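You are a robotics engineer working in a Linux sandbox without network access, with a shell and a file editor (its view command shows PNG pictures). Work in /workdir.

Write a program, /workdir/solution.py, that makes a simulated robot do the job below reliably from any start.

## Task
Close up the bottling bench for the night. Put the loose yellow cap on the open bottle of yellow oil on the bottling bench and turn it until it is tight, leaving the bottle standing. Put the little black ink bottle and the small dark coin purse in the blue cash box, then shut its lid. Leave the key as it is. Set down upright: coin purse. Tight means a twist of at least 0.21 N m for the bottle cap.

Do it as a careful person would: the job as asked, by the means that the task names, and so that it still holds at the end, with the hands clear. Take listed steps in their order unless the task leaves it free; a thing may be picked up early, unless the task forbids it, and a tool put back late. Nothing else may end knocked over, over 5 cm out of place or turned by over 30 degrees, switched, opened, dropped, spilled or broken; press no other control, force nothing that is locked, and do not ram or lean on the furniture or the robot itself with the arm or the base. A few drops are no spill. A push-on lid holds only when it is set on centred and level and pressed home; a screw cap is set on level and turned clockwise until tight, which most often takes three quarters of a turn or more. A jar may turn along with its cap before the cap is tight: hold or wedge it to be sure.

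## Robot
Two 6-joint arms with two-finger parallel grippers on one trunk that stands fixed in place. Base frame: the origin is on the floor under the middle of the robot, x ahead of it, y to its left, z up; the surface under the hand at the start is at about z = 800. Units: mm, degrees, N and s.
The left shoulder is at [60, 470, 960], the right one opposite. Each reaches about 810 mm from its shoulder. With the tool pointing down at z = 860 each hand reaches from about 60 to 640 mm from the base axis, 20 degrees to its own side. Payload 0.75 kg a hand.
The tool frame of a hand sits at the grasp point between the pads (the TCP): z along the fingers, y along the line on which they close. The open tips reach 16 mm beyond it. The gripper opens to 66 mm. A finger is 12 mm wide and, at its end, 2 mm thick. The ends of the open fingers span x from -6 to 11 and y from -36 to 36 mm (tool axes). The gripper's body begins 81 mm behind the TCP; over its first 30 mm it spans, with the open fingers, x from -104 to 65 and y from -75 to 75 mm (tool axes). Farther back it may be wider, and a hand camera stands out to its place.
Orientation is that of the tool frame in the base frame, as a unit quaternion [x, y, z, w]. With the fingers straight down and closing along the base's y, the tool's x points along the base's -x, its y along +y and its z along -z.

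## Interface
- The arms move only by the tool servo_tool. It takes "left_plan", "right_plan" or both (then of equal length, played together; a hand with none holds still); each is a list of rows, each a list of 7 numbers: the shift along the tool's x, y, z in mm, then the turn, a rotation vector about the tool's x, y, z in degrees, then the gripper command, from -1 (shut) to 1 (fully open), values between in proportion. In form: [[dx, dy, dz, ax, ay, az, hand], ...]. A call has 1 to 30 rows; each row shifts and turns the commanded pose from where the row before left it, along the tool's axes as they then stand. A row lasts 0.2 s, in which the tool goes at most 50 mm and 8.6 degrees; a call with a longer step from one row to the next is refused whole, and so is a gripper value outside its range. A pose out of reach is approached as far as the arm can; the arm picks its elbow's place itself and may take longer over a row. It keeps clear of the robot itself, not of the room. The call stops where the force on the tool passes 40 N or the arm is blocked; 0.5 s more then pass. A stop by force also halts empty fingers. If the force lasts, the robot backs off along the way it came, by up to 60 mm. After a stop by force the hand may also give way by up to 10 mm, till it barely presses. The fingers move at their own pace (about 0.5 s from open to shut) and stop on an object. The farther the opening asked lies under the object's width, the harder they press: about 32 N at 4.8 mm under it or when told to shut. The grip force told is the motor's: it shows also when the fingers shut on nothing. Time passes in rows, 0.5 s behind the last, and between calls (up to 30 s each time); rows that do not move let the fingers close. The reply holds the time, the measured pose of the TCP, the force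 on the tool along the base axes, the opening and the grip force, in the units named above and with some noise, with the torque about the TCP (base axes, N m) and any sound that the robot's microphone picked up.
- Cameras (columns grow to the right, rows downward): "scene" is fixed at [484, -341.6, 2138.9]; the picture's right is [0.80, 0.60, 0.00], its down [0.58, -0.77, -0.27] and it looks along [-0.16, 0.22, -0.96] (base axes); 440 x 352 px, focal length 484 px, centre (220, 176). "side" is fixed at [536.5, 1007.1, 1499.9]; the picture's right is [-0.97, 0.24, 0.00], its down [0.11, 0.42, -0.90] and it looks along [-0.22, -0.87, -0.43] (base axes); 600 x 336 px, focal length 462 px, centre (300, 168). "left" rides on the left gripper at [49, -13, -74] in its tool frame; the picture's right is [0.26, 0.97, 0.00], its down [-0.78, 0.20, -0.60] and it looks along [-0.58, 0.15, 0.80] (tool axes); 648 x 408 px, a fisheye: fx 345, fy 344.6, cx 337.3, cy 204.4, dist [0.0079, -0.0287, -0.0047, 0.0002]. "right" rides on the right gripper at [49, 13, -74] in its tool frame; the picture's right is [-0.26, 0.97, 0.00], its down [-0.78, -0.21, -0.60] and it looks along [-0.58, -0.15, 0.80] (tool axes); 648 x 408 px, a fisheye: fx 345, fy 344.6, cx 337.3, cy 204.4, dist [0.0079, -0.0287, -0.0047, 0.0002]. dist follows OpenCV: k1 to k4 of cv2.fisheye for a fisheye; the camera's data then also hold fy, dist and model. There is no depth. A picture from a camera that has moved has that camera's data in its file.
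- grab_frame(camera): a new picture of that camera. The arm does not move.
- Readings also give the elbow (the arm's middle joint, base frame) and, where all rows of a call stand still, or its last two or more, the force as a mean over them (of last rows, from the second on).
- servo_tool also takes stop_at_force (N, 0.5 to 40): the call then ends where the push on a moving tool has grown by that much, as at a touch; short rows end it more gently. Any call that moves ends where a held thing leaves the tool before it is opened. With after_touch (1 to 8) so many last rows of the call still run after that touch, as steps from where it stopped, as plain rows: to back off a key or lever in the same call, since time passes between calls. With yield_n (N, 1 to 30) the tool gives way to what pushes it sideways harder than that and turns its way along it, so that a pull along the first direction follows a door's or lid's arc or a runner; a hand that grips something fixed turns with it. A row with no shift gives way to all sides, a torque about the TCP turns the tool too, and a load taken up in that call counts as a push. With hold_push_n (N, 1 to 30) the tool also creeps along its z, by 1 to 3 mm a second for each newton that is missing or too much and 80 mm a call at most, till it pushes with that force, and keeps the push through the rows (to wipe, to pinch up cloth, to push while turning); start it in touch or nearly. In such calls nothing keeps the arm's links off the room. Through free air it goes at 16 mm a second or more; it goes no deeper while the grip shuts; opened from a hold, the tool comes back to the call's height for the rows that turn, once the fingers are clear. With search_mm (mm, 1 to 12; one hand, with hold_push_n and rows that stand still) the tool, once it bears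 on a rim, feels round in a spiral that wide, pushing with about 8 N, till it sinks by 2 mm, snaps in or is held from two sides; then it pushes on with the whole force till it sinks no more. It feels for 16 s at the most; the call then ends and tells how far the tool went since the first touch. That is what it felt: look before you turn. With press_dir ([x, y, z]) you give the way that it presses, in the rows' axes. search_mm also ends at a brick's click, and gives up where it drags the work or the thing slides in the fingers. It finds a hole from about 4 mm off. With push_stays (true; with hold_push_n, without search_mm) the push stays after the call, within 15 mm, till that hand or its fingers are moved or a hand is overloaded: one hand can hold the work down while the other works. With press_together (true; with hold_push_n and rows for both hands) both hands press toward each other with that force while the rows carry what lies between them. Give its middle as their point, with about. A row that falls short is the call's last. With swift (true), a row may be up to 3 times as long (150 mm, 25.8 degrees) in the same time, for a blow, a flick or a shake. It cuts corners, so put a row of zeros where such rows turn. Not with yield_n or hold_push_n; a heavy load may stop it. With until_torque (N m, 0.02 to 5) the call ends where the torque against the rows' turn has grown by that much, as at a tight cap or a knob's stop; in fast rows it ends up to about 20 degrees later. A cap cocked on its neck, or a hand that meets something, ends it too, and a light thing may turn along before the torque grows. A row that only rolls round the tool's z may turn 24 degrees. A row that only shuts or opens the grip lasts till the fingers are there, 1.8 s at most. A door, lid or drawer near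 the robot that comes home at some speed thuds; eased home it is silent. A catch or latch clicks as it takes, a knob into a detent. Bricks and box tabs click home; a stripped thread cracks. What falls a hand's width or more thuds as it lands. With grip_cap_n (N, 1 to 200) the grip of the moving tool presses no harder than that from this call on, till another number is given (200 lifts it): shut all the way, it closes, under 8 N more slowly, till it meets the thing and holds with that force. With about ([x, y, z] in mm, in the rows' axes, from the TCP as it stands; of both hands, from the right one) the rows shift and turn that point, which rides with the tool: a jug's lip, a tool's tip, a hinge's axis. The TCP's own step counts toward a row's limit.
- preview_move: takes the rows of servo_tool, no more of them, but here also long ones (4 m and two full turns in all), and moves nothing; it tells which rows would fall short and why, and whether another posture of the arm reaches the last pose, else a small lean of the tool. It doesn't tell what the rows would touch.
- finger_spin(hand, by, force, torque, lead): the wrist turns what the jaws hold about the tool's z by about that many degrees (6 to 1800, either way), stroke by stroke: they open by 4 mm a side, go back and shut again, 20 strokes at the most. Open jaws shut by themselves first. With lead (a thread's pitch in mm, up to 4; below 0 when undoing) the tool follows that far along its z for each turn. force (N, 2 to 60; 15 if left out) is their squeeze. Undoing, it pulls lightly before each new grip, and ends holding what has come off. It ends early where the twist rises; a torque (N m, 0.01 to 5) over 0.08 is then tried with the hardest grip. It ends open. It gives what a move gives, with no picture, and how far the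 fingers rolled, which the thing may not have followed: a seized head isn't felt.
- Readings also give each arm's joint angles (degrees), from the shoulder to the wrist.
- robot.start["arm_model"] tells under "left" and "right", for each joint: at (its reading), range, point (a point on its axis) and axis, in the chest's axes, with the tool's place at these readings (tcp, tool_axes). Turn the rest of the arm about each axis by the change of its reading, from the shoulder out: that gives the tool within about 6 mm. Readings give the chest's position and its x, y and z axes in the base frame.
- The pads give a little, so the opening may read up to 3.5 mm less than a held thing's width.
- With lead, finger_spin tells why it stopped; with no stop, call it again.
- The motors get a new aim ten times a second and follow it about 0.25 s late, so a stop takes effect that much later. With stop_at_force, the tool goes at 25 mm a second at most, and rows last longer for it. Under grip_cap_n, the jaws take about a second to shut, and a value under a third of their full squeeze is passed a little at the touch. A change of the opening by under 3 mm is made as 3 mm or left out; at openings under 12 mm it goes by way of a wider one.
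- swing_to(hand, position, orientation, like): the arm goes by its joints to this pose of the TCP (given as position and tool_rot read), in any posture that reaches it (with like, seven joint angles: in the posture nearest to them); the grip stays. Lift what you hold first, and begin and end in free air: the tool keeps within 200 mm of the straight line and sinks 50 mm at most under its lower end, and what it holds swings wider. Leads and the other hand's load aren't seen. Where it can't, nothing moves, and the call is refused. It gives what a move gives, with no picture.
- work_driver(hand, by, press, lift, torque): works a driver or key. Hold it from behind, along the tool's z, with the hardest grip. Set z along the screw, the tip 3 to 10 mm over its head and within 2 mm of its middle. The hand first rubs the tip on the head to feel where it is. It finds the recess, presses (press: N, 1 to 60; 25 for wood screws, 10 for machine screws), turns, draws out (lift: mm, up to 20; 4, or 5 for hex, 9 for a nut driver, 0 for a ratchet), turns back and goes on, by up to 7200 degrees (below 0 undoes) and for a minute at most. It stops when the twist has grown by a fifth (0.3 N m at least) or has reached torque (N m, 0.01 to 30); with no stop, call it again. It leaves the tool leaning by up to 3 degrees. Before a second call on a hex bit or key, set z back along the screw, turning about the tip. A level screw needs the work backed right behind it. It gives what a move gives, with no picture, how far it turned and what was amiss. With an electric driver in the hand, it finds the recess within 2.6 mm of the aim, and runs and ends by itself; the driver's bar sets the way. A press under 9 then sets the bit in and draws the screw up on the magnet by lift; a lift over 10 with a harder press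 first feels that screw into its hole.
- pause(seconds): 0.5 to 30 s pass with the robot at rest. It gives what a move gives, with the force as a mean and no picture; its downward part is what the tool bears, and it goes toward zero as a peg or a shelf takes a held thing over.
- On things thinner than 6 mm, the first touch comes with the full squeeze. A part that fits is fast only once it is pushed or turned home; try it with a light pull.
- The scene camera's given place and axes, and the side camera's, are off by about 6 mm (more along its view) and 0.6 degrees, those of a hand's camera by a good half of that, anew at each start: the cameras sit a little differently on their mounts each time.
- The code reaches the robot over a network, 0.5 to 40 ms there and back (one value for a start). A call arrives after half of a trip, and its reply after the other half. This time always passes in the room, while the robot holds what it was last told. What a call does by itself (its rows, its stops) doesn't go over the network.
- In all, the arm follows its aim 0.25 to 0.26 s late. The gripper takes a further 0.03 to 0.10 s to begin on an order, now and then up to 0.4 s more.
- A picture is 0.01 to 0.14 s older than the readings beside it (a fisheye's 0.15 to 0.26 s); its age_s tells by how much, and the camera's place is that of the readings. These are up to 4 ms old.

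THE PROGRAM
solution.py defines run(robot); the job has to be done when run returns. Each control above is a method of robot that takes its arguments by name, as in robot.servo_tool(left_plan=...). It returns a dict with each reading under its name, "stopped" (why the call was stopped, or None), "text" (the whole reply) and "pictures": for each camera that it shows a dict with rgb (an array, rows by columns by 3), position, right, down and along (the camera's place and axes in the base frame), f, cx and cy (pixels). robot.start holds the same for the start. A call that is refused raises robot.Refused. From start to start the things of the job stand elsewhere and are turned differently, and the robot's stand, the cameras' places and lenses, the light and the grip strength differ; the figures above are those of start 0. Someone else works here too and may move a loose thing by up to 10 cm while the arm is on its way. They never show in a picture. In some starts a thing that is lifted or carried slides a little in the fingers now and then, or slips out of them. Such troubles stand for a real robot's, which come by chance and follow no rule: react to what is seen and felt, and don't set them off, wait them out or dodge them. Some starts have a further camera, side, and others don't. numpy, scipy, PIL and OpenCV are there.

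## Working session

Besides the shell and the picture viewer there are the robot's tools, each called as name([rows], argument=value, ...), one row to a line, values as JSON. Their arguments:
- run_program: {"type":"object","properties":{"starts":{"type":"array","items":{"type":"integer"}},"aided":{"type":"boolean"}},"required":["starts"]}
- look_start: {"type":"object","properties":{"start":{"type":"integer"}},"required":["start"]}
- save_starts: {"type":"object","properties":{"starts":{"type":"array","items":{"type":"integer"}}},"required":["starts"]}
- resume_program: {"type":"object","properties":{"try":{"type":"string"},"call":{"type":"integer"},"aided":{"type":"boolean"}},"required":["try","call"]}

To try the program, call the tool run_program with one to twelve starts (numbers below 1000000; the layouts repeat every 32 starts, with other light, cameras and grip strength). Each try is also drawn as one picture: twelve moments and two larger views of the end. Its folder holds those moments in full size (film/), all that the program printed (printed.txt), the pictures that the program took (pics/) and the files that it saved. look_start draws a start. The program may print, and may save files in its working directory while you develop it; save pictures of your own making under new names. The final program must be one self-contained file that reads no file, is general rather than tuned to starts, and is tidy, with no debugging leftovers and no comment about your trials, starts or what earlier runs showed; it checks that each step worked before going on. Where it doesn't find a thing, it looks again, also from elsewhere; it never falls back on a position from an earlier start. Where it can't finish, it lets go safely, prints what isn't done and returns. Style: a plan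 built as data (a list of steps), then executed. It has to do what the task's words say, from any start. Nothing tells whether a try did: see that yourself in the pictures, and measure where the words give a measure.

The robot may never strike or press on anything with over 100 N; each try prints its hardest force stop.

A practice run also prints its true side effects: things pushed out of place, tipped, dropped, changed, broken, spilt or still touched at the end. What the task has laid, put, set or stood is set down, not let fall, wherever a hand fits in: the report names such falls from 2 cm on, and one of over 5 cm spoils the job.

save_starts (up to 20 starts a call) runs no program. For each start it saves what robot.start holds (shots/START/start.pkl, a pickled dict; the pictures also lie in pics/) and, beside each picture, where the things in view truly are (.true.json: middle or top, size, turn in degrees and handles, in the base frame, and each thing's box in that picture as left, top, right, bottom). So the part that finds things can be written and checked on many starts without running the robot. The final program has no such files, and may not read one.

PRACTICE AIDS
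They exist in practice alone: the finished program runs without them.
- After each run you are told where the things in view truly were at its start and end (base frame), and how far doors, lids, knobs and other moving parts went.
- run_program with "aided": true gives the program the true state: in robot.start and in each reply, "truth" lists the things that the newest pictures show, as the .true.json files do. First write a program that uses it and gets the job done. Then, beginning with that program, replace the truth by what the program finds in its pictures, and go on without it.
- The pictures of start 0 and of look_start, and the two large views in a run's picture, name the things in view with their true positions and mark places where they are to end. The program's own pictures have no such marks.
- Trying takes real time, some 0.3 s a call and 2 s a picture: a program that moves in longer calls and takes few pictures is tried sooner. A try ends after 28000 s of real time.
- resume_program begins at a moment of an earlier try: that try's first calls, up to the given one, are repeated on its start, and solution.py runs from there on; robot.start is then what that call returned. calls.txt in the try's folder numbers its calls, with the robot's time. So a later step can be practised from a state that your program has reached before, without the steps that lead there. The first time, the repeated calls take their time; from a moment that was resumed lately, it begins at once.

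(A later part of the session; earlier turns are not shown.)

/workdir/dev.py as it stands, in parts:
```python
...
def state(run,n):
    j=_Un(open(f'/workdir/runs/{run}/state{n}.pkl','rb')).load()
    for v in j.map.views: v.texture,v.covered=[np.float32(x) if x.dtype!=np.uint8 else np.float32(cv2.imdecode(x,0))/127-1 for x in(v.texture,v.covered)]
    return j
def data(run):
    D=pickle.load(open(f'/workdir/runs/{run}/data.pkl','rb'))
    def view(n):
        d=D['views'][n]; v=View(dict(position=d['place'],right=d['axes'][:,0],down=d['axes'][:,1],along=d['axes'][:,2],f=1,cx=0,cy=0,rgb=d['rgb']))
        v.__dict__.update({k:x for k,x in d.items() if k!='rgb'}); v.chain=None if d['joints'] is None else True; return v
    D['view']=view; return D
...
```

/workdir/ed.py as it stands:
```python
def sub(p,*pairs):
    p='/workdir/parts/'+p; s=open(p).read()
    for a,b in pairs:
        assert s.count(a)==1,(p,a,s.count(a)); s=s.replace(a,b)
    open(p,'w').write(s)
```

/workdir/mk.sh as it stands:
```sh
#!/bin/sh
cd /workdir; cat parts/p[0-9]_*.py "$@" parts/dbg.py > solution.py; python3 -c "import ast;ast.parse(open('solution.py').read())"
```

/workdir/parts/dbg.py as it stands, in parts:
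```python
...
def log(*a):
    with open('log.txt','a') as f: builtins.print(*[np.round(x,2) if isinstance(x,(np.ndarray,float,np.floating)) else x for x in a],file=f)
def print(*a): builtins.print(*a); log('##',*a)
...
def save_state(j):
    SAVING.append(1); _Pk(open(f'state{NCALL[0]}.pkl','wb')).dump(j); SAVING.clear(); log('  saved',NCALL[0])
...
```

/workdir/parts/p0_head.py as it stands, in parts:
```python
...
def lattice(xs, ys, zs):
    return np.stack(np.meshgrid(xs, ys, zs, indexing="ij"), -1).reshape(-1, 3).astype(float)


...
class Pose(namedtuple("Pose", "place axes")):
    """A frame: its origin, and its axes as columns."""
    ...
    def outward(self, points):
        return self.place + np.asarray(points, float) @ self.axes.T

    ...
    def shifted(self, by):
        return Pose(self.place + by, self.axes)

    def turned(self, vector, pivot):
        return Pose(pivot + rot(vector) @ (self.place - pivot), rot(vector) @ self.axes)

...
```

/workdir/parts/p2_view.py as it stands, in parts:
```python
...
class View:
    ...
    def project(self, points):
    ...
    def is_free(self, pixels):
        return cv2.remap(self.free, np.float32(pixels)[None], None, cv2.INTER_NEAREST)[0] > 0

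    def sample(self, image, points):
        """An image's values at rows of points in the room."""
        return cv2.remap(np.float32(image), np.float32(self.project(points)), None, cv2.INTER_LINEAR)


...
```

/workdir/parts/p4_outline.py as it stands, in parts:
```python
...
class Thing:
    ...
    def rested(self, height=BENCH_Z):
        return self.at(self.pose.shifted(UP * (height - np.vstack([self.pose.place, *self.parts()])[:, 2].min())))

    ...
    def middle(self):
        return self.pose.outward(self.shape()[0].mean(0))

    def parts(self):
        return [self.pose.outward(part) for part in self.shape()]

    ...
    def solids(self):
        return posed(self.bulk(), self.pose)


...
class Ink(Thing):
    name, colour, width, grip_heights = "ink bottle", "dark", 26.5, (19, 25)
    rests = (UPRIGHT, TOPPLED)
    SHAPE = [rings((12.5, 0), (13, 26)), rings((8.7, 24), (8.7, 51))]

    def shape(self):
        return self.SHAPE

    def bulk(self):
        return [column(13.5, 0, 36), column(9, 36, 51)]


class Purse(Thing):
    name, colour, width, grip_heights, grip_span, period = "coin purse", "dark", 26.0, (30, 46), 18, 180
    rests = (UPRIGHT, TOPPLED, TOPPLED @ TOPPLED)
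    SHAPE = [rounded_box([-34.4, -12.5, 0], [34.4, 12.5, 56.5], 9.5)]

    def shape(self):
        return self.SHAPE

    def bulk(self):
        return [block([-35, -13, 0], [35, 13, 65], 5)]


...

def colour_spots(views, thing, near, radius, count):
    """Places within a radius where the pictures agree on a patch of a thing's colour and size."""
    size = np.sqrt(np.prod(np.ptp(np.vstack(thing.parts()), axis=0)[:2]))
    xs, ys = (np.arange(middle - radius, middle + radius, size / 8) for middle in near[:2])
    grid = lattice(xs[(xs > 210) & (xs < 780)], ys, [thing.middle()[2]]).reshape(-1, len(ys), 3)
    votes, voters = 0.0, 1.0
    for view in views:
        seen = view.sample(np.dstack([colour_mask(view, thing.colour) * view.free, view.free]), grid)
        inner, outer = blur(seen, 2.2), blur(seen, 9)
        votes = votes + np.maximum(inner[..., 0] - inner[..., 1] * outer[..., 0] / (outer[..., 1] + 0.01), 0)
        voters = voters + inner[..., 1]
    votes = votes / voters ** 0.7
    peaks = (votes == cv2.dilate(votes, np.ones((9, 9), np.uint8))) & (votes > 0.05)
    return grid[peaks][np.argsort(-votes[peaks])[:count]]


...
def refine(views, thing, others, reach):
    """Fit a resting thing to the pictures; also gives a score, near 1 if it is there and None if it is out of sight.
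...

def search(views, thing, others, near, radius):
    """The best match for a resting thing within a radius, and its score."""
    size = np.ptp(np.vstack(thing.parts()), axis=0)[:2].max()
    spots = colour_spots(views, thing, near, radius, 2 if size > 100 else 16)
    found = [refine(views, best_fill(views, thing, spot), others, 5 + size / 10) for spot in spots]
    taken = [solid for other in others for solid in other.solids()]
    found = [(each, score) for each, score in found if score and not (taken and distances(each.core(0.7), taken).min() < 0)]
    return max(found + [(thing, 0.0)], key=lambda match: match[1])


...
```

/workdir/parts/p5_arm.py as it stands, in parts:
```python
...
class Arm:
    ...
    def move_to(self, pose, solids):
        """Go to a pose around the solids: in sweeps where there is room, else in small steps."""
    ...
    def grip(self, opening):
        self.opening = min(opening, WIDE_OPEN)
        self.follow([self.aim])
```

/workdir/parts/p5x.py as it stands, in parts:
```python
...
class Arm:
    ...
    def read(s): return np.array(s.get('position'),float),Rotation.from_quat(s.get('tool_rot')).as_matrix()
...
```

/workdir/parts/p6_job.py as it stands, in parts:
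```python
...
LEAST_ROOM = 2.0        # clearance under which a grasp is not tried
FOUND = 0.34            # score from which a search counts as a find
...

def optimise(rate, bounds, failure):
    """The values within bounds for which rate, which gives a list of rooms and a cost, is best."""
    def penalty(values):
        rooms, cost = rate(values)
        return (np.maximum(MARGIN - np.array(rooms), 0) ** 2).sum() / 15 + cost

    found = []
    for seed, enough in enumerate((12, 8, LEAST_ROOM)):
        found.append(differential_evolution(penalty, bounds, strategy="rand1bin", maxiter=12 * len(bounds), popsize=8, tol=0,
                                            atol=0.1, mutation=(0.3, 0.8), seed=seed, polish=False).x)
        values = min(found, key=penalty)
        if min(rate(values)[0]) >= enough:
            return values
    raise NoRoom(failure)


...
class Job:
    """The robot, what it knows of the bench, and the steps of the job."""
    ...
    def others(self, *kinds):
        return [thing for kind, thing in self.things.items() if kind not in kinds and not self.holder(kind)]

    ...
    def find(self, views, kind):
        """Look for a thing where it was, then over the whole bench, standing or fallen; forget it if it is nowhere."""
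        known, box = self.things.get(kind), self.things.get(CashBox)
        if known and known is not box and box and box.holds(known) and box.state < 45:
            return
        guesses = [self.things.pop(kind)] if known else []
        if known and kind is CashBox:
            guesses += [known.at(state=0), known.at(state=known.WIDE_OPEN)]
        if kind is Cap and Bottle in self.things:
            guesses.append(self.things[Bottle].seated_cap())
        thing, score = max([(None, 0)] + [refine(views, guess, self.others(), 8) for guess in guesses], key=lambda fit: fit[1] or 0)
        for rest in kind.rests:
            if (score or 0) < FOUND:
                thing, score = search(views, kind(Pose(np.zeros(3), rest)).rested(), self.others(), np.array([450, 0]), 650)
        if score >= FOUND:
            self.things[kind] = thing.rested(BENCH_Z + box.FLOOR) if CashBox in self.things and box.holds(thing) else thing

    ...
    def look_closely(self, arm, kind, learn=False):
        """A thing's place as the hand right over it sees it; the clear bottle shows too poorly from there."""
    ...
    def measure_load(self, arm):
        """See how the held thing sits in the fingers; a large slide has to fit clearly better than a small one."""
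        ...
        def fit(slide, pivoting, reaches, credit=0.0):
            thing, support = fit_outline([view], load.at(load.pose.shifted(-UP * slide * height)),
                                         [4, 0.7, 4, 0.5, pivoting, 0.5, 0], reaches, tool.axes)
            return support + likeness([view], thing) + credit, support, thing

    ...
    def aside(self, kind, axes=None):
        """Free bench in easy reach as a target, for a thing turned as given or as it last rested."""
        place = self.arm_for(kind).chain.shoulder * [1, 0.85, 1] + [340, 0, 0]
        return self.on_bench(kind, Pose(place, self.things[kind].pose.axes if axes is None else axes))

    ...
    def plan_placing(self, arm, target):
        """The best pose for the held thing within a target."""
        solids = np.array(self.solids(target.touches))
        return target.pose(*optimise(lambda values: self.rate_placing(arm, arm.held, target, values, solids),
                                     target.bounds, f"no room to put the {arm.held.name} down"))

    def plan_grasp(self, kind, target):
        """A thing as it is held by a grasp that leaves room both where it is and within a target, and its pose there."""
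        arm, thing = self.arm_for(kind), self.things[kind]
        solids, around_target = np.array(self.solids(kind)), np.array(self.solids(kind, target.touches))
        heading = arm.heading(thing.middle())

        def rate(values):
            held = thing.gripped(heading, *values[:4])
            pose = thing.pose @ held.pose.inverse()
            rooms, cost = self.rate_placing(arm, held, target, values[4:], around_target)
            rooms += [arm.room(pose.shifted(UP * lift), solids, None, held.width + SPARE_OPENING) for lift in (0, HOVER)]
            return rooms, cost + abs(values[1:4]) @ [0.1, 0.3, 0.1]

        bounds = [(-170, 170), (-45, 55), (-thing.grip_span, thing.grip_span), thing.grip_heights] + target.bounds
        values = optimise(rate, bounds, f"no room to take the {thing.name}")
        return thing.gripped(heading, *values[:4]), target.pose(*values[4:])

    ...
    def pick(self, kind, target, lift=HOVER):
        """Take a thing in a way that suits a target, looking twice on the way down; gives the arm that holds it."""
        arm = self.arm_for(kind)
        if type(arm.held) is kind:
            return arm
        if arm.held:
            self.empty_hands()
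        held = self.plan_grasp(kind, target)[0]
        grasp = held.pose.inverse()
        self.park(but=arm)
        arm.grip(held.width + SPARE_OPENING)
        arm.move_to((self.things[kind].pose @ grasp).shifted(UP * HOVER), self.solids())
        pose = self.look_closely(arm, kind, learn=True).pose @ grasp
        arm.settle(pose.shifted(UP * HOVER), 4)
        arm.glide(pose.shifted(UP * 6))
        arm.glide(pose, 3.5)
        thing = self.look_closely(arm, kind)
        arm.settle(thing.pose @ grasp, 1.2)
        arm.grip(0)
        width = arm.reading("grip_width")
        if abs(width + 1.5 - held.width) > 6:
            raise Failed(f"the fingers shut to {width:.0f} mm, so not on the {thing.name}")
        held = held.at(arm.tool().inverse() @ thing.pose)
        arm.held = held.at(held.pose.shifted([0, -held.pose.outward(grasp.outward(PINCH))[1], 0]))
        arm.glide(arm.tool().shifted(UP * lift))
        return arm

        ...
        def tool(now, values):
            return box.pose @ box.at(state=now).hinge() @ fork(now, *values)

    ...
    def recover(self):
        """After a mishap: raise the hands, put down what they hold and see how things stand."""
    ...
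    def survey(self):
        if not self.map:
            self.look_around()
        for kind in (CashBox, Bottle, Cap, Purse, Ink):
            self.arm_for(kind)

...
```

View /workdir/v/a.png

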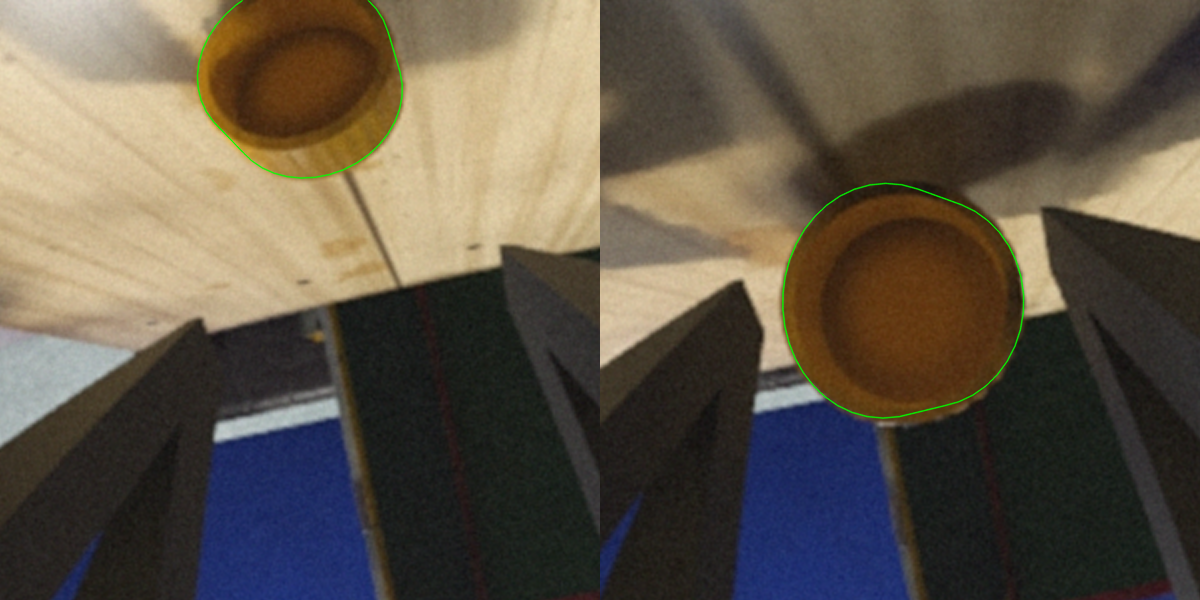

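```bash
cd /workdir; cat > e1.py <<'E'
from ed import sub
sub('p4_outline.py',('26.5, (19, 25)','26.5, (10, 25)'),('26.0, (30, 46)','26.0, (17, 46)'))
sub('p6_job.py',('(-45, 55), (-thing','(-55, 42), (-thing'),('abs(values[1:4]) @ [0.1, 0.3, 0.1]','abs(values[1:4]) @ [0.1, 0.3, 0.3]'),
('''def optimise(rate, bounds, failure):''','''def optimise(rate, bounds, failure, least=LEAST_ROOM):'''),('(12, 8, LEAST_ROOM)','(12, 8, least)'),
('''f"no room to put the {arm.held.name} down"))''','''f"no room to put the {arm.held.name} down", 0))'''),
('''        pose = self.look_closely(arm, kind, learn=True).pose @ grasp
''','''        self.things[kind] = self.look_closely(arm, kind, learn=True)
        pose = self.things[kind].pose @ grasp
'''),
('''        thing, score = max([(None, 0)] + [refine(views, guess, self.others(), 8) for guess in guesses], key=lambda fit: fit[1] or 0)
        for rest in kind.rests:
            if (score or 0) < FOUND:
                thing, score = search(views, kind(Pose(np.zeros(3), rest)).rested(), self.others(), np.array([450, 0]), 650)
        if score >= FOUND:
''','''        fits = [refine(views, guess, self.others(), 8) for guess in guesses]
        if not any(score and score >= FOUND for _, score in fits):
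            fits = [search(views, kind(Pose(np.zeros(3), rest)).rested(), self.others()) for rest in kind.rests]
        thing, score = max(fits, key=lambda fit: fit[1] or 0)
        if score >= FOUND:
'''))
sub('p4_outline.py',('''def colour_spots(views, thing, near, radius, count):
    """Places within a radius where''','''def colour_spots(views, thing, count):
    """Places on the bench where'''),
('''    xs, ys = (np.arange(middle - radius, middle + radius, size / 8) for middle in near[:2])
    grid = lattice(xs[(xs > 210) & (xs < 780)], ys, [thing.middle()[2]]).reshape(-1, len(ys), 3)
''','''    xs, ys = np.arange(212, 780, size / 8), np.arange(-650, 650, size / 8)
    grid = lattice(xs, ys, [thing.middle()[2]]).reshape(-1, len(ys), 3)
'''),
('''def search(views, thing, others, near, radius):
    """The best match for a resting thing within a radius, and its score."""''','''def search(views, thing, others):
    """The best match on the bench for a resting thing, and its score."""'''),
('colour_spots(views, thing, near, radius, 2','colour_spots(views, thing, 2'))
E
python3 e1.py; cat > parts/exp12.py <<'E'


def run(robot):
    j=Job(robot); j.survey(); save_state(j); rng=np.random.default_rng(int(robot.start['left_position'][1]*10))
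    for kind in (Cap,Purse,Ink):
        try:
            arm=j.pick(kind,j.aside(kind)); j.measure_load(arm); t=arm.tool()
            arm.move_to(t.shifted([0,25*np.sign(t.place[1]),rng.uniform(0,60)]).turned(t.axes[:,0]*rng.uniform(8,20),t.place),j.solids())
            arm.held=None; arm.grip(60); arm.grip(60); log('DROPPED',kind.name)
        except Failed as e:
            print('failed',kind.name,e)
    log('ROUND',len(PICS)); j.recover(); save_state(j)
E
./mk.sh parts/exp12.py
```

```text
(no output)
```

run_program(starts=[3,8,10,13,21,26], aided=true)

```text
start 3: the program ran to its end; ended at 295 s after 169 calls; force stops 0; side effects: ink bottle tipped; purse tipped; purse on the floor; ink bottle was dropped, not set down; purse was dropped, not set down; picture: runs/042_start3/film.png
truly, at the start (base frame, mm): oil bottle middle [362.0, -218.0, 912.0], turned -14.0 degrees; coin purse middle [337.0, 247.0, 832.0], turned -158.0 degrees; cash box top [418.0, -45.0, 804.0], turned -8.0 degrees; ink bottle middle [500.0, 180.0, 824.0], turned -90.0 degrees; cash box lid middle [429.0, 41.0, 945.0], turned to 76.0 degrees (shut 0.0, open 105.0); cash box key middle [410.0, -133.0, 830.0], turned to 90.0 degrees (shut 0.0, open 90.0); cash box middle [418.0, -45.0, 829.0], turned -8.0 degrees; lid middle [500.0, 180.0, 845.0], turned -90.0 degrees; bottle cap middle [420.0, -350.0, 807.0], turned -90.0 degrees; kitchen scale tare button middle [601.0, 112.0, 819.0], slid to -0.0 (shut 0.0, open 2.0); plus key middle [592.0, -56.0, 817.0], slid to -0.0 (shut 0.0, open 2.0); clear key middle [592.0, 16.0, 817.0], slid to -0.0 (shut 0.0, open 2.0)
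truly, at the end (base frame, mm): oil bottle middle [362.0, -218.0, 912.0], turned -14.0 degrees; coin purse middle [297.0, 327.0, 13.0], turned 178.0 degrees; cash box top [418.0, -45.0, 804.0], turned -8.0 degrees; ink bottle middle [548.0, 147.0, 813.0], turned -138.0 degrees; cash box lid middle [429.0, 41.0, 945.0], turned to 76.0 degrees (shut 0.0, open 105.0); bottle cap middle [640.0, 370.0, 1020.0], turned 30.0 degrees; bottle cap middle [504.0, -449.0, 807.0], turned -91.0 degrees
truly, parts that move: cash box lid turns from 0 (shut) to 105 (open) degrees: 76 at the start, 76 to 76 on the way, 76 at the end; cash box key turns from 0 (shut) to 90 (open) degrees: 90 at the start, 90 to 90 on the way, 90 at the end; kitchen scale tare button slides from 0 (shut) to 2 (open) mm: -0 at the start, -0 to -0 on the way, -0 at the end; plus key slides from 0 (shut) to 2 (open) mm: -0 at the start, -0 to -0 on the way, -0 at the end; clear key slides from 0 (shut) to 2 (open) mm: -0 at the start, -0 to -0 on the way, -0 at the end; ink pad lid turns from 0 (shut) to 150 (open) degrees: -0 at the start, -0 to -0 on the way, -0 at the end; minus key slides from 0 (shut) to 2 (open) mm: -0 at the start, -0 to -0 on the way, -0 at the end; equals key slides from 0 (shut) to 2 (open) mm: -0 at the start, -0 to -0 on the way, -0 at the end

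start 8: the program ran to its end; ended at 351 s after 206 calls; force stops 0; side effects: ink bottle tipped; purse tipped; oil tipped; spilled 225 ml or g; oil was pushed out of place; purse was dropped, not set down; picture: runs/042_start8/film.png
truly, at the start (base frame, mm): oil bottle middle [344.0, -317.0, 912.0], turned 52.0 degrees; coin purse middle [478.0, 302.0, 832.0], turned -151.0 degrees; cash box top [389.0, 49.0, 804.0], turned 10.0 degrees; ink bottle middle [500.0, 230.0, 824.0], turned -90.0 degrees; cash box lid middle [375.0, 134.0, 945.0], turned to 76.0 degrees (shut 0.0, open 105.0); cash box key middle [408.0, -38.0, 830.0], turned to 90.0 degrees (shut 0.0, open 90.0); cash box middle [389.0, 49.0, 829.0], turned 10.0 degrees; bottle cap middle [420.0, -300.0, 807.0], turned -90.0 degrees; lid middle [500.0, 230.0, 845.0], turned -90.0 degrees
truly, at the end (base frame, mm): oil bottle middle [-79.0, -337.0, 30.0], turned -72.0 degrees; coin purse middle [469.0, 285.0, 813.0], turned -136.0 degrees; cash box top [389.0, 49.0, 804.0], turned 10.0 degrees; ink bottle middle [541.0, 232.0, 813.0], turned -93.0 degrees; cash box lid middle [375.0, 134.0, 945.0], turned to 76.0 degrees (shut 0.0, open 105.0); bottle cap middle [640.0, 420.0, 1020.0], turned 30.0 degrees
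truly, parts that move: cash box lid turns from 0 (shut) to 105 (open) degrees: 76 at the start, 76 to 76 on the way, 76 at the end; cash box key turns from 0 (shut) to 90 (open) degrees: 90 at the start, 90 to 90 on the way, 90 at the end; ink pad lid turns from 0 (shut) to 150 (open) degrees: -0 at the start, -0 to -0 on the way, -0 at the end; kitchen scale tare button slides from 0 (shut) to 2 (open) mm: -0 at the start, -0 to -0 on the way, -0 at the end; clear key slides from 0 (shut) to 2 (open) mm: -0 at the start, -0 to -0 on the way, -0 at the end; 1 key slides from 0 (shut) to 2 (open) mm: -0 at the start, -0 to -0 on the way, -0 at the end; 0 key slides from 0 (shut) to 2 (open) mm: -0 at the start, -0 to -0 on the way, -0 at the end; 4 key slides from 0 (shut) to 2 (open) mm: -0 at the start, -0 to -0 on the way, -0 at the end

start 10: the program ran to its end; ended at 335 s after 209 calls; force stops 0; side effects: ink bottle tipped; ink bottle was dropped, not set down; picture: runs/042_start10/film.png
truly, at the start (base frame, mm): oil bottle middle [492.0, -329.0, 912.0], turned 77.0 degrees; coin purse middle [351.0, 323.0, 832.0], turned -96.0 degrees; cash box top [401.0, -12.0, 804.0], turned -127.0 degrees; ink bottle middle [500.0, 230.0, 824.0], turned -90.0 degrees; cash box lid middle [470.0, -65.0, 945.0], turned to 76.0 degrees (shut 0.0, open 105.0); cash box key middle [328.0, 39.0, 830.0], turned to 90.0 degrees (shut 0.0, open 90.0); bottle cap middle [420.0, -300.0, 807.0], turned -90.0 degrees; cash box middle [401.0, -12.0, 829.0], turned -127.0 degrees; lid middle [500.0, 230.0, 845.0], turned -90.0 degrees
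truly, at the end (base frame, mm): oil bottle middle [492.0, -329.0, 912.0], turned 78.0 degrees; coin purse middle [334.0, 345.0, 832.0], turned -90.0 degrees; cash box top [401.0, -12.0, 804.0], turned -127.0 degrees; ink bottle middle [458.0, 307.0, 813.0], turned -143.0 degrees; cash box lid middle [470.0, -65.0, 945.0], turned to 76.0 degrees (shut 0.0, open 105.0); bottle cap middle [305.0, -312.0, 807.0], turned -94.0 degrees; bottle cap middle [640.0, 420.0, 1020.0], turned 30.0 degrees; lid middle [445.0, 324.0, 813.0], turned -143.0 degrees
truly, parts that move: cash box lid turns from 0 (shut) to 105 (open) degrees: 76 at the start, 76 to 76 on the way, 76 at the end; cash box key turns from 0 (shut) to 90 (open) degrees: 90 at the start, 90 to 90 on the way, 90 at the end; ink pad lid turns from 0 (shut) to 150 (open) degrees: -0 at the start, -0 to -0 on the way, -0 at the end; kitchen scale tare button slides from 0 (shut) to 2 (open) mm: -0 at the start, -0 to -0 on the way, -0 at the end; clear key slides from 0 (shut) to 2 (open) mm: -0 at the start, -0 to -0 on the way, -0 at the end; 1 key slides from 0 (shut) to 2 (open) mm: -0 at the start, -0 to -0 on the way, -0 at the end; 0 key slides from 0 (shut) to 2 (open) mm: -0 at the start, -0 to -0 on the way, -0 at the end; 4 key slides from 0 (shut) to 2 (open) mm: -0 at the start, -0 to -0 on the way, -0 at the end

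start 13: the program ran to its end; ended at 283 s after 171 calls; force stops 0; side effects: ink bottle tipped; purse tipped; ink bottle was dropped, not set down; purse was dropped, not set down; coin purse was let fall 9 cm into its place; picture: runs/042_start13/film.png
truly, at the start (base frame, mm): oil bottle middle [393.0, -180.0, 912.0], turned 118.0 degrees; coin purse middle [378.0, 303.0, 832.0], turned 56.0 degrees; cash box top [431.0, 69.0, 804.0], turned -179.0 degrees; ink bottle middle [500.0, 280.0, 824.0], turned -90.0 degrees; cash box lid middle [433.0, -18.0, 945.0], turned to 76.0 degrees (shut 0.0, open 105.0); cash box key middle [425.0, 157.0, 830.0], turned to 90.0 degrees (shut 0.0, open 90.0); cash box middle [431.0, 68.0, 829.0], turned -179.0 degrees; lid middle [500.0, 280.0, 845.0], turned -90.0 degrees; bottle cap middle [420.0, -250.0, 807.0], turned -90.0 degrees; clear key middle [592.0, 116.0, 817.0], slid to -0.0 (shut 0.0, open 2.0); kitchen scale tare button middle [601.0, 212.0, 819.0], slid to -0.0 (shut 0.0, open 2.0); 0 key middle [592.0, 92.0, 817.0], slid to -0.0 (shut 0.0, open 2.0); equals key middle [592.0, 68.0, 817.0], slid to -0.0 (shut 0.0, open 2.0); 1 key middle [615.0, 116.0, 817.0], slid to -0.0 (shut 0.0, open 2.0); plus key middle [592.0, 44.0, 817.0], slid to -0.0 (shut 0.0, open 2.0); 2 key middle [615.0, 92.0, 817.0], slid to -0.0 (shut 0.0, open 2.0)
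truly, at the end (base frame, mm): oil bottle middle [393.0, -180.0, 912.0], turned 118.0 degrees; coin purse middle [384.0, 286.0, 813.0], turned 59.0 degrees; cash box top [431.0, 69.0, 804.0], turned -179.0 degrees; ink bottle middle [533.0, 328.0, 813.0], turned -51.0 degrees; cash box lid middle [433.0, -18.0, 945.0], turned to 76.0 degrees (shut 0.0, open 105.0); bottle cap middle [640.0, 470.0, 1020.0], turned 30.0 degrees; bottle cap middle [378.0, -272.0, 807.0], turned -101.0 degrees
truly, parts that move: cash box lid turns from 0 (shut) to 105 (open) degrees: 76 at the start, 76 to 76 on the way, 76 at the end; cash box key turns from 0 (shut) to 90 (open) degrees: 90 at the start, 90 to 90 on the way, 90 at the end; clear key slides from 0 (shut) to 2 (open) mm: -0 at the start, -0 to -0 on the way, -0 at the end; kitchen scale tare button slides from 0 (shut) to 2 (open) mm: -0 at the start, -0 to -0 on the way, -0 at the end; 0 key slides from 0 (shut) to 2 (open) mm: -0 at the start, -0 to -0 on the way, -0 at the end; equals key slides from 0 (shut) to 2 (open) mm: -0 at the start, -0 to -0 on the way, -0 at the end; 1 key slides from 0 (shut) to 2 (open) mm: -0 at the start, -0 to -0 on the way, -0 at the end; plus key slides from 0 (shut) to 2 (open) mm: -0 at the start, -0 to -0 on the way, -0 at the end

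start 21: the program ran to its end; ended at 315 s after 182 calls; force stops 0; side effects: purse tipped; ink bottle was dropped, not set down; purse was dropped, not set down; coin purse was let fall 9 cm into its place; picture: runs/042_start21/film.png
truly, at the start (base frame, mm): oil bottle middle [501.0, -360.0, 912.0], turned 106.0 degrees; coin purse middle [412.0, 262.0, 832.0], turned -41.0 degrees; cash box top [381.0, -35.0, 804.0], turned 81.0 degrees; ink bottle middle [500.0, 230.0, 824.0], turned -90.0 degrees; cash box lid middle [296.0, -21.0, 945.0], turned to 76.0 degrees (shut 0.0, open 105.0); cash box middle [381.0, -35.0, 829.0], turned 81.0 degrees; bottle cap middle [420.0, -300.0, 807.0], turned -90.0 degrees; cash box key middle [469.0, -45.0, 830.0], turned to 90.0 degrees (shut 0.0, open 90.0); lid middle [500.0, 230.0, 845.0], turned -90.0 degrees; clear key middle [592.0, 66.0, 817.0], slid to -0.0 (shut 0.0, open 2.0); 0 key middle [592.0, 42.0, 817.0], slid to -0.0 (shut 0.0, open 2.0); equals key middle [592.0, 18.0, 817.0], slid to -0.0 (shut 0.0, open 2.0); plus key middle [592.0, -6.0, 817.0], slid to -0.0 (shut 0.0, open 2.0)
truly, at the end (base frame, mm): oil bottle middle [501.0, -360.0, 912.0], turned 106.0 degrees; coin purse middle [463.0, 347.0, 813.0], turned -58.0 degrees; cash box top [381.0, -35.0, 804.0], turned 81.0 degrees; ink bottle middle [498.0, 261.0, 824.0], turned -89.0 degrees; cash box lid middle [296.0, -21.0, 945.0], turned to 76.0 degrees (shut 0.0, open 105.0); bottle cap middle [640.0, 420.0, 1020.0], turned 30.0 degrees; bottle cap middle [446.0, -317.0, 807.0], turned -92.0 degrees
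truly, parts that move: cash box lid turns from 0 (shut) to 105 (open) degrees: 76 at the start, 76 to 76 on the way, 76 at the end; cash box key turns from 0 (shut) to 90 (open) degrees: 90 at the start, 90 to 90 on the way, 90 at the end; clear key slides from 0 (shut) to 2 (open) mm: -0 at the start, -0 to -0 on the way, -0 at the end; 0 key slides from 0 (shut) to 2 (open) mm: -0 at the start, -0 to -0 on the way, -0 at the end; equals key slides from 0 (shut) to 2 (open) mm: -0 at the start, -0 to -0 on the way, -0 at the end; plus key slides from 0 (shut) to 2 (open) mm: -0 at the start, -0 to -0 on the way, -0 at the end; ink pad lid turns from 0 (shut) to 150 (open) degrees: -0 at the start, -0 to -0 on the way, -0 at the end; kitchen scale tare button slides from 0 (shut) to 2 (open) mm: -0 at the start, -0 to -0 on the way, -0 at the end

start 26: the program ran to its end; ended at 329 s after 199 calls; force stops 0; side effects: purse tipped; purse was dropped, not set down; coin purse was let fall 8 cm into its place; picture: runs/042_start26/film.png
truly, at the start (base frame, mm): oil bottle middle [332.0, -139.0, 912.0], turned -92.0 degrees; coin purse middle [427.0, 295.0, 832.0], turned -41.0 degrees; cash box top [362.0, 57.0, 804.0], turned -93.0 degrees; ink bottle middle [500.0, 280.0, 824.0], turned -90.0 degrees; cash box lid middle [448.0, 52.0, 945.0], turned to 76.0 degrees (shut 0.0, open 105.0); cash box key middle [273.0, 58.0, 830.0], turned to 90.0 degrees (shut 0.0, open 90.0); cash box middle [362.0, 57.0, 829.0], turned -93.0 degrees; lid middle [500.0, 280.0, 845.0], turned -90.0 degrees; bottle cap middle [420.0, -250.0, 807.0], turned -90.0 degrees; clear key middle [592.0, 116.0, 817.0], slid to -0.0 (shut 0.0, open 2.0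); kitchen scale tare button middle [601.0, 212.0, 819.0], slid to -0.0 (shut 0.0, open 2.0); 0 key middle [592.0, 92.0, 817.0], slid to -0.0 (shut 0.0, open 2.0); equals key middle [592.0, 68.0, 817.0], slid to -0.0 (shut 0.0, open 2.0)
truly, at the end (base frame, mm): oil bottle middle [332.0, -139.0, 912.0], turned -92.0 degrees; coin purse middle [383.0, 265.0, 813.0], turned -50.0 degrees; cash box top [362.0, 57.0, 804.0], turned -93.0 degrees; ink bottle middle [501.0, 298.0, 824.0], turned -89.0 degrees; cash box lid middle [448.0, 52.0, 945.0], turned to 76.0 degrees (shut 0.0, open 105.0); bottle cap middle [640.0, 470.0, 1020.0], turned 30.0 degrees; bottle cap middle [320.0, -233.0, 807.0], turned -88.0 degrees; lid middle [501.0, 298.0, 845.0], turned -89.0 degrees
truly, parts that move: cash box lid turns from 0 (shut) to 105 (open) degrees: 76 at the start, 76 to 76 on the way, 76 at the end; cash box key turns from 0 (shut) to 90 (open) degrees: 90 at the start, 90 to 90 on the way, 90 at the end; clear key slides from 0 (shut) to 2 (open) mm: -0 at the start, -0 to -0 on the way, -0 at the end; kitchen scale tare button slides from 0 (shut) to 2 (open) mm: -0 at the start, -0 to -0 on the way, -0 at the end; 0 key slides from 0 (shut) to 2 (open) mm: -0 at the start, -0 to -0 on the way, -0 at the end; equals key slides from 0 (shut) to 2 (open) mm: -0 at the start, -0 to -0 on the way, -0 at the end; ink pad lid turns from 0 (shut) to 150 (open) degrees: -0 at the start, -0 to -0 on the way, -0 at the end; 1 key slides from 0 (shut) to 2 (open) mm: -0 at the start, -0 to -0 on the way, -0 at the end
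```

```bash
cd /workdir; grep -v "  fit" runs/042_start8/log.txt | awk '/search oil/{print} /saved/{p=1} p' | head -48 | cut -c1-190; for s in 3 8 10 13 21 26; do echo == $s; awk '/^ROUND/{p=1} p' runs/042_start$s/log.txt | grep -E "search|refine (ink|coin|bottle)" | cut -c1-90; grep -o "cap\[[^]]*\]" runs/042_start$s/log.txt | tail -1; done
```

```text
  search oil bottle [ 339.26 -320.78  800.  ] 0 0 153.12 0.39
  saved 39
  opt take the bottle cap [  70.46  -34.99    0.      8.5   402.64 -410.1   -57.74] [21. 25. 18. 11. 11.]
40 r pick/grip [ 243.  -511.4 1159.6] lag [ 1 -3 -2] J6 -11 F [ 8 -1 10] Tz -0.02 w 45.0 
41 r move_to/sweep [ 440.9 -302.1  930.5] lag [-1  0  3] J6 -51 F [-13 -10   0] Tz -0.05 w 45.0 
42 r move_to/sweep [ 426.8 -297.1  881.1] lag [3 0 5] J6 -44 F [4 2 5] Tz -0.03 w 45.0 
43 r pick/move_to [ 422.3 -297.   873.5] lag [3 0 4] J6 -43 F [4 2 5] Tz -0.08 w 45.0 
44 r pick/move_to [ 418.8 -296.6  866.2] lag [3 0 4] J6 -41 F [4 2 4] Tz -0.03 w 45.0 
45 r pick/move_to [ 416.  -295.3  860.4] lag [2 1 4] J6 -41 F [4 2 5] Tz -0.03 w 45.0 
  refine bottle cap [ 415.7  -302.99  814.5 ] 0.0 0.85
47 r pick/glide [ 416.2 -295.4  854.7] lag [3 1 5] J6 -40 F [2 2 5] Tz -0.08 w 45.0 
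48 r pick/glide [ 415.4 -295.3  846.6] lag [3 2 5] J6 -40 F [2 1 5] Tz -0.1 w 45.0 
49 r pick/glide [ 416.  -296.8  840.2] lag [3 1 4] J6 -39 F [3 1 5] Tz -0.19 w 45.0 
50 r pick/glide [ 415.2 -295.8  835.5] lag [2 1 6] J6 -39 F [1 0 6] Tz -0.04 w 45.0 
51 r pick/glide [ 415.8 -294.8  826.9] lag [2 1 5] J6 -38 F [-1 -1  4] Tz -0.03 w 45.0 
52 r pick/glide [ 415.9 -294.1  821.6] lag [3 3 5] J6 -38 F [1 2 5] Tz -0.11 w 45.0 
53 r pick/glide [ 415.7 -294.8  818.7] lag [3 3 5] J6 -38 F [1 1 6] Tz -0.18 w 45.0 
54 r pick/glide [ 416.  -294.6  816.1] lag [3 3 6] J6 -38 F [4 4 6] Tz -0.13 w 45.0 
  refine bottle cap [ 415.49 -302.06  814.5 ] 0.0 0.83
56 r pick/grip [ 415.6 -294.9  816. ] lag [2 3 6] J6 -38 F [-4 -2  8] Tz -0.07 w 29.9 cap[420 -300 808 -90 0]
57 r pick/glide [ 415.  -295.6  816.6] lag [ -1   1 -10] J6 -37 F [ 9  7 -6] Tz 0.14 w 29.9 cap[420 -301 808 -90 0]
58 r pick/glide [ 414.8 -296.3  828.2] lag [ -2  -1 -11] J6 -38 F [ 8  6 -7] Tz 0.11 w 29.9 cap[419 -302 819 -90 1]
59 r pick/glide [ 413.2 -296.1  834. ] lag [ -4  -2 -12] J6 -39 F [-1 -1 -8] Tz 0.14 w 29.9 cap[418 -302 825 -90 0]
60 r pick/glide [ 415.7 -294.7  842.3] lag [ -4  -1 -12] J6 -39 F [ 3  2 -8] Tz 0.01 w 29.9 cap[420 -300 833 -90 0]
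61 r pick/glide [ 418.  -294.   849.2] lag [ -1   0 -11] J6 -39 F [ 8  6 -7] Tz 0.02 w 29.9 cap[423 -299 840 -90 1]
62 r pick/glide [ 416.4 -295.6  855.5] lag [  0   0 -10] J6 -40 F [10  8 -7] Tz 0.08 w 29.9 cap[421 -301 847 -90 1]
63 r pick/glide [ 414.9 -295.7  861.5] lag [-1 -1 -9] J6 -40 F [13  8 -6] Tz -0.06 w 29.9 cap[420 -301 853 -90 0]
  held [ 1.98 -0.06  9.75] [-33.     0.19  46.84]
65 r move_to [ 413.7 -300.4  865. ] lag [ 0 -1 -9] J6 -40 F [14 10 -5] Tz -0.11 w 29.9 cap[418 -306 856 -89 1]
66 r move_to [ 414.  -301.1  870.3] lag [-1 -1 -9] J6 -39 F [12 10 -4] Tz -0.17 w 29.9 cap[419 -307 861 -88 4]
67 r move_to [ 413.8 -304.3  875.7] lag [-1 -1 -8] J6 -38 F [12  9 -5] Tz -0.22 w 29.9 cap[419 -310 867 -87 5]
68 r move_to [ 414.1 -307.   879.6] lag [ 0 -1 -8] J6 -38 F [12 11 -4] Tz -0.17 w 29.9 cap[420 -312 871 -86 7]
69 r move_to [ 412.8 -309.7  884. ] lag [ 0 -1 -8] J6 -36 F [12 10 -4] Tz -0.21 w 29.9 oil[342 -319 913 52 1] cap[419 -315 875 -85 8]
70 r move_to [ 412.9 -312.1  888. ] lag [ 0  0 -8] J6 -36 F [13 11 -4] Tz -0.29 w 29.9 oil[340 -321 913 51 3] cap[419 -317 879 -84 10]
71 r move_to [ 411.4 -314.9  892.4] lag [ 0 -1 -8] J6 -35 F [12 11 -3] Tz -0.22 w 29.9 oil[337 -323 914 51 5] cap[418 -320 884 -82 11]
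72 r move_to [ 410.  -317.2  896. ] lag [ 0 -1 -8] J6 -34 F [13  9 -4] Tz -0.23 w 29.9 oil[335 -325 914 51 6] cap[417 -322 888 -82 13]
73 r move_to [ 410.1 -319.8  900.7] lag [ 1 -1 -8] J6 -34 F [13 10 -3] Tz -0.26 w 29.9 oil[335 -328 914 51 7] cap[417 -325 892 -80 14]
74 r move_to [ 408.1 -320.6  904.5] lag [ 1 -1 -7] J6 -33 F [11 10 -4] Tz -0.19 w 29.9 oil[332 -330 914 51 9] cap[415 -326 896 -79 16]
75 r grip [ 408.1 -320.6  904.6] lag [ 1 -1 -7] J6 -33 F [11  8 -3] Tz -0.26 w 59.8 oil[101 -400 424 -131 113] cap[510 -318 809 -91 173]
76 r grip [ 408.1 -320.6  904.6] lag [ 1 -1 -7] J6 -33 F [12  9 -3] Tz -0.23 w 59.8 oil[-88 -319 34 -67 89] cap[508 -318 807 -90 180] heard: thud
DROPPED bottle cap
  opt take the coin purse [-60.88  -0.5    0.15  17.02 400.   399.05  -3.  ] [99. 74. 76. 20. 38.]
77 r visit/move_to [ 406.2 -321.9  910.2] lag [-2 -1 -9] J6 -33 F [ 0  0 -8] Tz 0.21 w 59.8 oil[-79 -337 30 -72 90]
78 r visit/move_to [ 407.1 -323.5  916.7] lag [ -3  -1 -10] J6 -33 F [  0   1 -10] Tz 0.26 w 59.8 
79 r visit/move_to [ 408.6 -324.5  923.1] lag [ -3  -1 -10] J6 -32 F [ 0  1 -9] Tz 0.27 w 59.8 
80 r visit/move_to [ 408.5 -324.9  930.3] lag [ -2  -1 -10] J6 -33 F [ 1  1 -9] Tz 0.23 w 59.8 
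81 r visit/move_to [ 407.8 -326.7  935.2] lag [ -2  -1 -10] J6 -32 F [  0   1 -10] Tz 0.26 w 59.8 
82 r visit/move_to [ 406.9 -327.5  941.7] lag [ -3   0 -11] J6 -32 F [  0   0 -10] Tz 0.22 w 59.8 
== 3
  refine bottle cap [ 419.95 -349.55  800.  ] 0.0 0.0
  refine bottle cap [ 363.12 -219.46 1015.  ] 0.0 0.01
  search bottle cap [ 504.18 -447.41  800.  ] 0 0 0.0 0.77
  search bottle cap [ 494.14 -452.61  815.6 ] 7 90 0.0 0.23
  search bottle cap [ 504.46 -447.62  814.5 ] -90 180 0.0 0.77
  refine coin purse [335.06 246.69 800.  ] 0.0 0.02
  search coin purse [354.74  67.07 800.  ] -8 0 0.0 0.18
  search coin purse [519.78 177.06 834.4 ] -90 90 0.0 0.16
  search coin purse [519.18  24.7  812.5 ] -96 90 0.0 0.36
  refine ink bottle [494.76 181.26 800.  ] 0.0 0.04
  search ink bottle [540.28 157.18 800.  ] 0 0 0.0 0.32
  search ink bottle [531.57 166.22 813.  ] -92 90 0.0 0.68
cap[504 -449 807 -91 0]
== 8
  search oil bottle [ 793.04 -384.05  800.  ] 0 0 143.92 0.05
  refine bottle cap [ 413.74 -303.43  814.5 ] 0.0 0.0
  search bottle cap [ 503.63 -320.62  800.  ] 0 0 0.0 0.79
  search bottle cap [ 503.07 -311.98  815.6 ] -156 90 0.0 0.23
  search bottle cap [ 503.93 -320.65  814.5 ] -90 180 0.0 0.79
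  refine coin purse [472.65 294.92 800.  ] 0.0 0.07
  search coin purse [443.69 160.66 800.  ] 10 0 0.0 0.2
  search coin purse [415.25 155.87 834.4 ] -35 90 0.0 0.17
  search coin purse [480.66 266.84 812.5 ] -136 90 0.0 0.78
  refine ink bottle [494.01 228.62 800.  ] 0.0 0.04
  search ink bottle [526.16 230.81 800.  ] 0 0 0.0 0.38
  search ink bottle [514.01 231.16 813.  ] -47 90 0.0 0.71
cap[508 -318 807 -90 180]
== 10
  refine bottle cap [ 418.64 -301.19  814.5 ] 0.0 0.0
  refine bottle cap [ 482.3  -330.97 1015.  ] 0.0 0.01
  search bottle cap [ 302.54 -313.73  800.  ] 0 0 0.0 0.72
  search bottle cap [ 295.75 -309.75  815.6 ] -70 90 0.0 0.23
  search bottle cap [ 302.65 -313.76  814.5 ] -90 180 0.0 0.71
  refine coin purse [350.27 326.4  800.  ] 0.0 0.04
  search coin purse [332.97 343.64 800.  ] 90 0 0.0 0.78
  search coin purse [333.06 310.07 834.4 ] 46 90 0.0 0.43
  search coin purse [358.85 363.01 812.5 ] -58 90 0.0 0.18
  refine ink bottle [492.57 226.46 800.  ] 0.0 0.04
  search ink bottle [460.   302.68 800.  ] 0 0 0.0 0.2
  search ink bottle [472.13 287.2  813.  ] 83 90 0.0 0.6
cap[305 -312 807 -94 180]
== 13
  refine bottle cap [ 435.8  -248.48  814.5 ] 0.0 0.02
  refine bottle cap [ 388.08 -181.87 1015.  ] 0.0 0.0
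  search bottle cap [ 379.04 -269.98  800.  ] 0 0 0.0 0.81
  search bottle cap [ 370.09 -268.06  815.6 ] -67 90 0.0 0.26
  search bottle cap [ 379.24 -269.93  814.5 ] -90 180 0.0 0.81
  refine coin purse [369.59 302.2  800.  ] 0.0 0.19
  search coin purse [541.89 335.1  800.  ] 31 0 0.0 0.17
  search coin purse [350.55 268.22 834.4 ] 17 90 0.0 0.21
  search coin purse [356.14 305.18 812.5 ] 60 90 0.0 0.8
  refine ink bottle [493.77 281.09 800.  ] 0.0 0.04
  search ink bottle [525.08 325.86 800.  ] 0 0 0.0 0.26
  search ink bottle [515.78 317.22 813.  ] -6 90 0.0 0.7
cap[378 -272 807 -101 180]
== 21
  refine bottle cap [ 441.54 -315.81  814.5 ] 0.0 0.55
  refine bottle cap [ 494.53 -361.89 1015.  ] 0.0 0.01
  refine coin purse [407.3  266.05 800.  ] 0.0 0.03
  search coin purse [444.16 338.15 800.  ] 122 0 0.0 0.31
  search coin purse [450.06 319.2  834.4 ] 57 90 0.0 0.15
  search coin purse [480.95 361.11 812.5 ] -58 90 0.0 0.78
  refine ink bottle [494.17 230.18 800.  ] 0.0 0.03
  search ink bottle [495.35 262.46 800.  ] 0 0 0.0 0.64
  search ink bottle [ 702.43 -250.01  813.  ] 40 90 0.0 0.21
cap[446 -317 807 -92 0]
== 26
  refine bottle cap [ 422.21 -250.28  800.  ] 0.0 0.0
  refine bottle cap [ 334.64 -137.19 1015.  ] 0.0 0.0
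  search bottle cap [ 321.43 -234.1   800.  ] 0 0 0.0 0.64
  search bottle cap [ 314.32 -228.61  815.6 ] -90 90 0.0 0.26
  search bottle cap [ 321.62 -234.1   814.5 ] -90 180 0.0 0.63
  refine coin purse [421.54 294.4  800.  ] 0.0 0.04
  search coin purse [384.62 268.88 800.  ] 116 0 0.0 0.11
  search coin purse [349.24 279.19 834.4 ] -63 90 0.0 0.15
  search coin purse [408.59 286.9  812.5 ] -50 90 0.0 0.71
  refine ink bottle [496.55 281.87 800.  ] 0.0 0.05
  search ink bottle [502.46 298.83 800.  ] 0 0 0.0 0.64
  search ink bottle [ 718.44 -128.82  813.  ] -143 90 0.0 0.25
cap[320 -233 807 -88 0]
```

```bash
cd /workdir; cat > t44.py <<'E'
from dev import *
import re
def last(r):
    D=data(r); L=open(f'runs/{r}/log.txt').read(); a=int(re.search(r'ROUND (\d+)',L)[1]); j=state(r,int(re.findall(r'saved (\d+)',L)[-1]))
    return j,[D['view'](n) for n in range(a,len(D['views']))]
if __name__=='__main__':
  rows=[]
  for s in (8,13,21,26):
    j,V=last(f'042_start{s}'); t=j.things[Purse]
    g=t.pose.outward(lattice(np.arange(-40,40,.4),[13],np.arange(-12,68,.4))).reshape(200,200,3)
    W=[v for v in V if v.is_free(v.project(np.vstack(t.parts()))).all()][:6]
    row=[np.uint8(np.clip(v.sample(v.rgb,g)[...,::-1]/255,0,1)**.6*255) for v in W]; rows.append(np.hstack(row+[row[0]*0]*(6-len(row))))
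  for s in (3,8,10,13,21,26):
    j,V=last(f'042_start{s}'); t=j.things[Cap]
    g=(t.middle()+lattice(np.arange(-20,20,.4),np.arange(-20,20,.4),[7])).reshape(100,100,3)
    W=[v for v in V if v.is_free(v.project(np.vstack(t.parts()))).all()][:12]
    row=[np.uint8(v.sample(v.rgb,g)[...,::-1]) for v in W]; rows.append(np.hstack(row+[row[0]*0]*(12-len(row))))
  cv2.imwrite('v/a.png',np.vstack(rows))
E
python3 t44.py; sed -n 1,75p parts/p2_view.py
```

```text
# ---------------------------------------------------------------- pictures

# One finger in the tool frame, y counted from its pad: the three edges that the camera sees against
# the room, and two convex parts that hold all of it.
FINGER_EDGES = [((8.45, 4.2, 14.3), (13.8, 15.1, -11.7), 10), ((0.6, 0.0, 16.3), (6.0, 0.0, 16.3), 5),
                ((-14.45, 3.6, -19.7), (-2.1, 0.15, 14.3), 10)]
FINGER_PARTS = [np.vstack([lattice([-2, 8.5], [-0.3, 4], [16.6]), lattice([-21, 19], [3, 25], [-36])]),
                np.vstack([lattice([-17, 17], [2, 22], [-24]), lattice([-24, 24], [2, 36], [-42, -66])])]


class View:
    """A picture with its camera, and its colours relative to the bench's wood."""

    def __init__(self, picture):
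        self.place = np.array(picture["position"], float)
        self.axes = rot(rotvec(np.column_stack([picture["right"], picture["down"], picture["along"]])))
        self.focal = np.array([picture["f"], picture.get("fy", picture["f"])])
        self.centre = np.array([picture["cx"], picture["cy"]])
        self.fisheye = np.r_[1.0, picture["dist"]] if picture.get("model") == "fisheye" else None
        self.rgb = np.asarray(picture["rgb"], np.float32)
        self.free = np.ones(self.rgb.shape[:2], np.uint8)
        self.chain = self.joints = self.mount = self.opening = None
        self.texture = self.covered = self.flattened_at = None

        level = np.log(blur(self.rgb, 0.7) + 6)
        tones = np.dstack([level[..., 0] - level[..., 1], level[..., 2] - level[..., 1], level[..., 1]])
        woody = (abs(tones[..., 0] - 0.16) < 0.19) & (abs(tones[..., 1] + 0.31) < 0.19) & (tones[..., 2] > 4.4)
        wood = np.median(tones[woody], axis=0) if woody.mean() > 0.02 else np.float32([0.1, -0.26, 5.2])
        self.red, self.blue, self.bright = np.moveaxis(tones - wood, 2, 0)
        self.cold = level[..., 2] - level[..., 0]

    def ride_on(self, chain, read, opening):
        """Note the hand that carries the camera, from its pose as read."""
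        self.chain, self.joints, self.opening = chain, chain.inverse(*read)[0], opening
        self.mount = read.inverse() @ Pose(self.place, self.axes)
        self.follow_hand()

    def follow_hand(self):
        """Put the camera where the arm's model has it, and mask the fingers."""
        self.place, self.axes, _ = self.chain.camera(self)
        self.free, tool = np.ones_like(self.free), self.chain.true_tool(self.joints)
        self.free = self.without([tool.outward((part + [0, self.opening / 2, 0]) * [1, side, 1])
                                  for part in FINGER_PARTS for side in (-1, 1)]).free

    def project(self, points):
        seen = (points - self.place) @ self.axes
        if self.fisheye is None:
            return seen[..., :2] / np.maximum(seen[..., 2:], 1.0) * self.focal + self.centre
        radius = np.hypot(seen[..., 0], seen[..., 1]) + 1e-9
        angle = np.minimum(np.arctan2(radius, seen[..., 2]), 1.45)
        bent = angle * np.polyval(self.fisheye[::-1], angle * angle)
        return seen[..., :2] * (bent / radius)[..., None] * self.focal + self.centre

    def hull(self, points):
        """Indices, in order, of the points that outline a convex body."""
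        rays = points - self.place
        ahead = rays.mean(0) / norm(rays.mean(0))
        right = np.cross(self.axes[:, 1], ahead)
        flat = rays @ np.column_stack([right, np.cross(ahead, right)]) / np.maximum(rays @ ahead, 1.0)[:, None]
        return cv2.convexHull(np.float32(flat * 1000), returnPoints=False).ravel()

    def polygon(self, points):
        """Outline of a convex body, in pixels."""
        corners = points[self.hull(points)]
        dense = np.linspace(corners, np.roll(corners, -1, axis=0), 8, endpoint=False, axis=1)
        return np.float32(np.clip(self.project(dense.reshape(-1, 3)), -4000, 4000))

    def silhouette(self, parts):
        mask = np.zeros_like(self.free)
        for part in parts:
            cv2.fillPoly(mask, [np.int32(self.polygon(part) * 16)], 1, shift=4)
        return mask

    def without(self, parts):
        """A copy that leaves out the pixels behind these convex parts, with a margin."""
```

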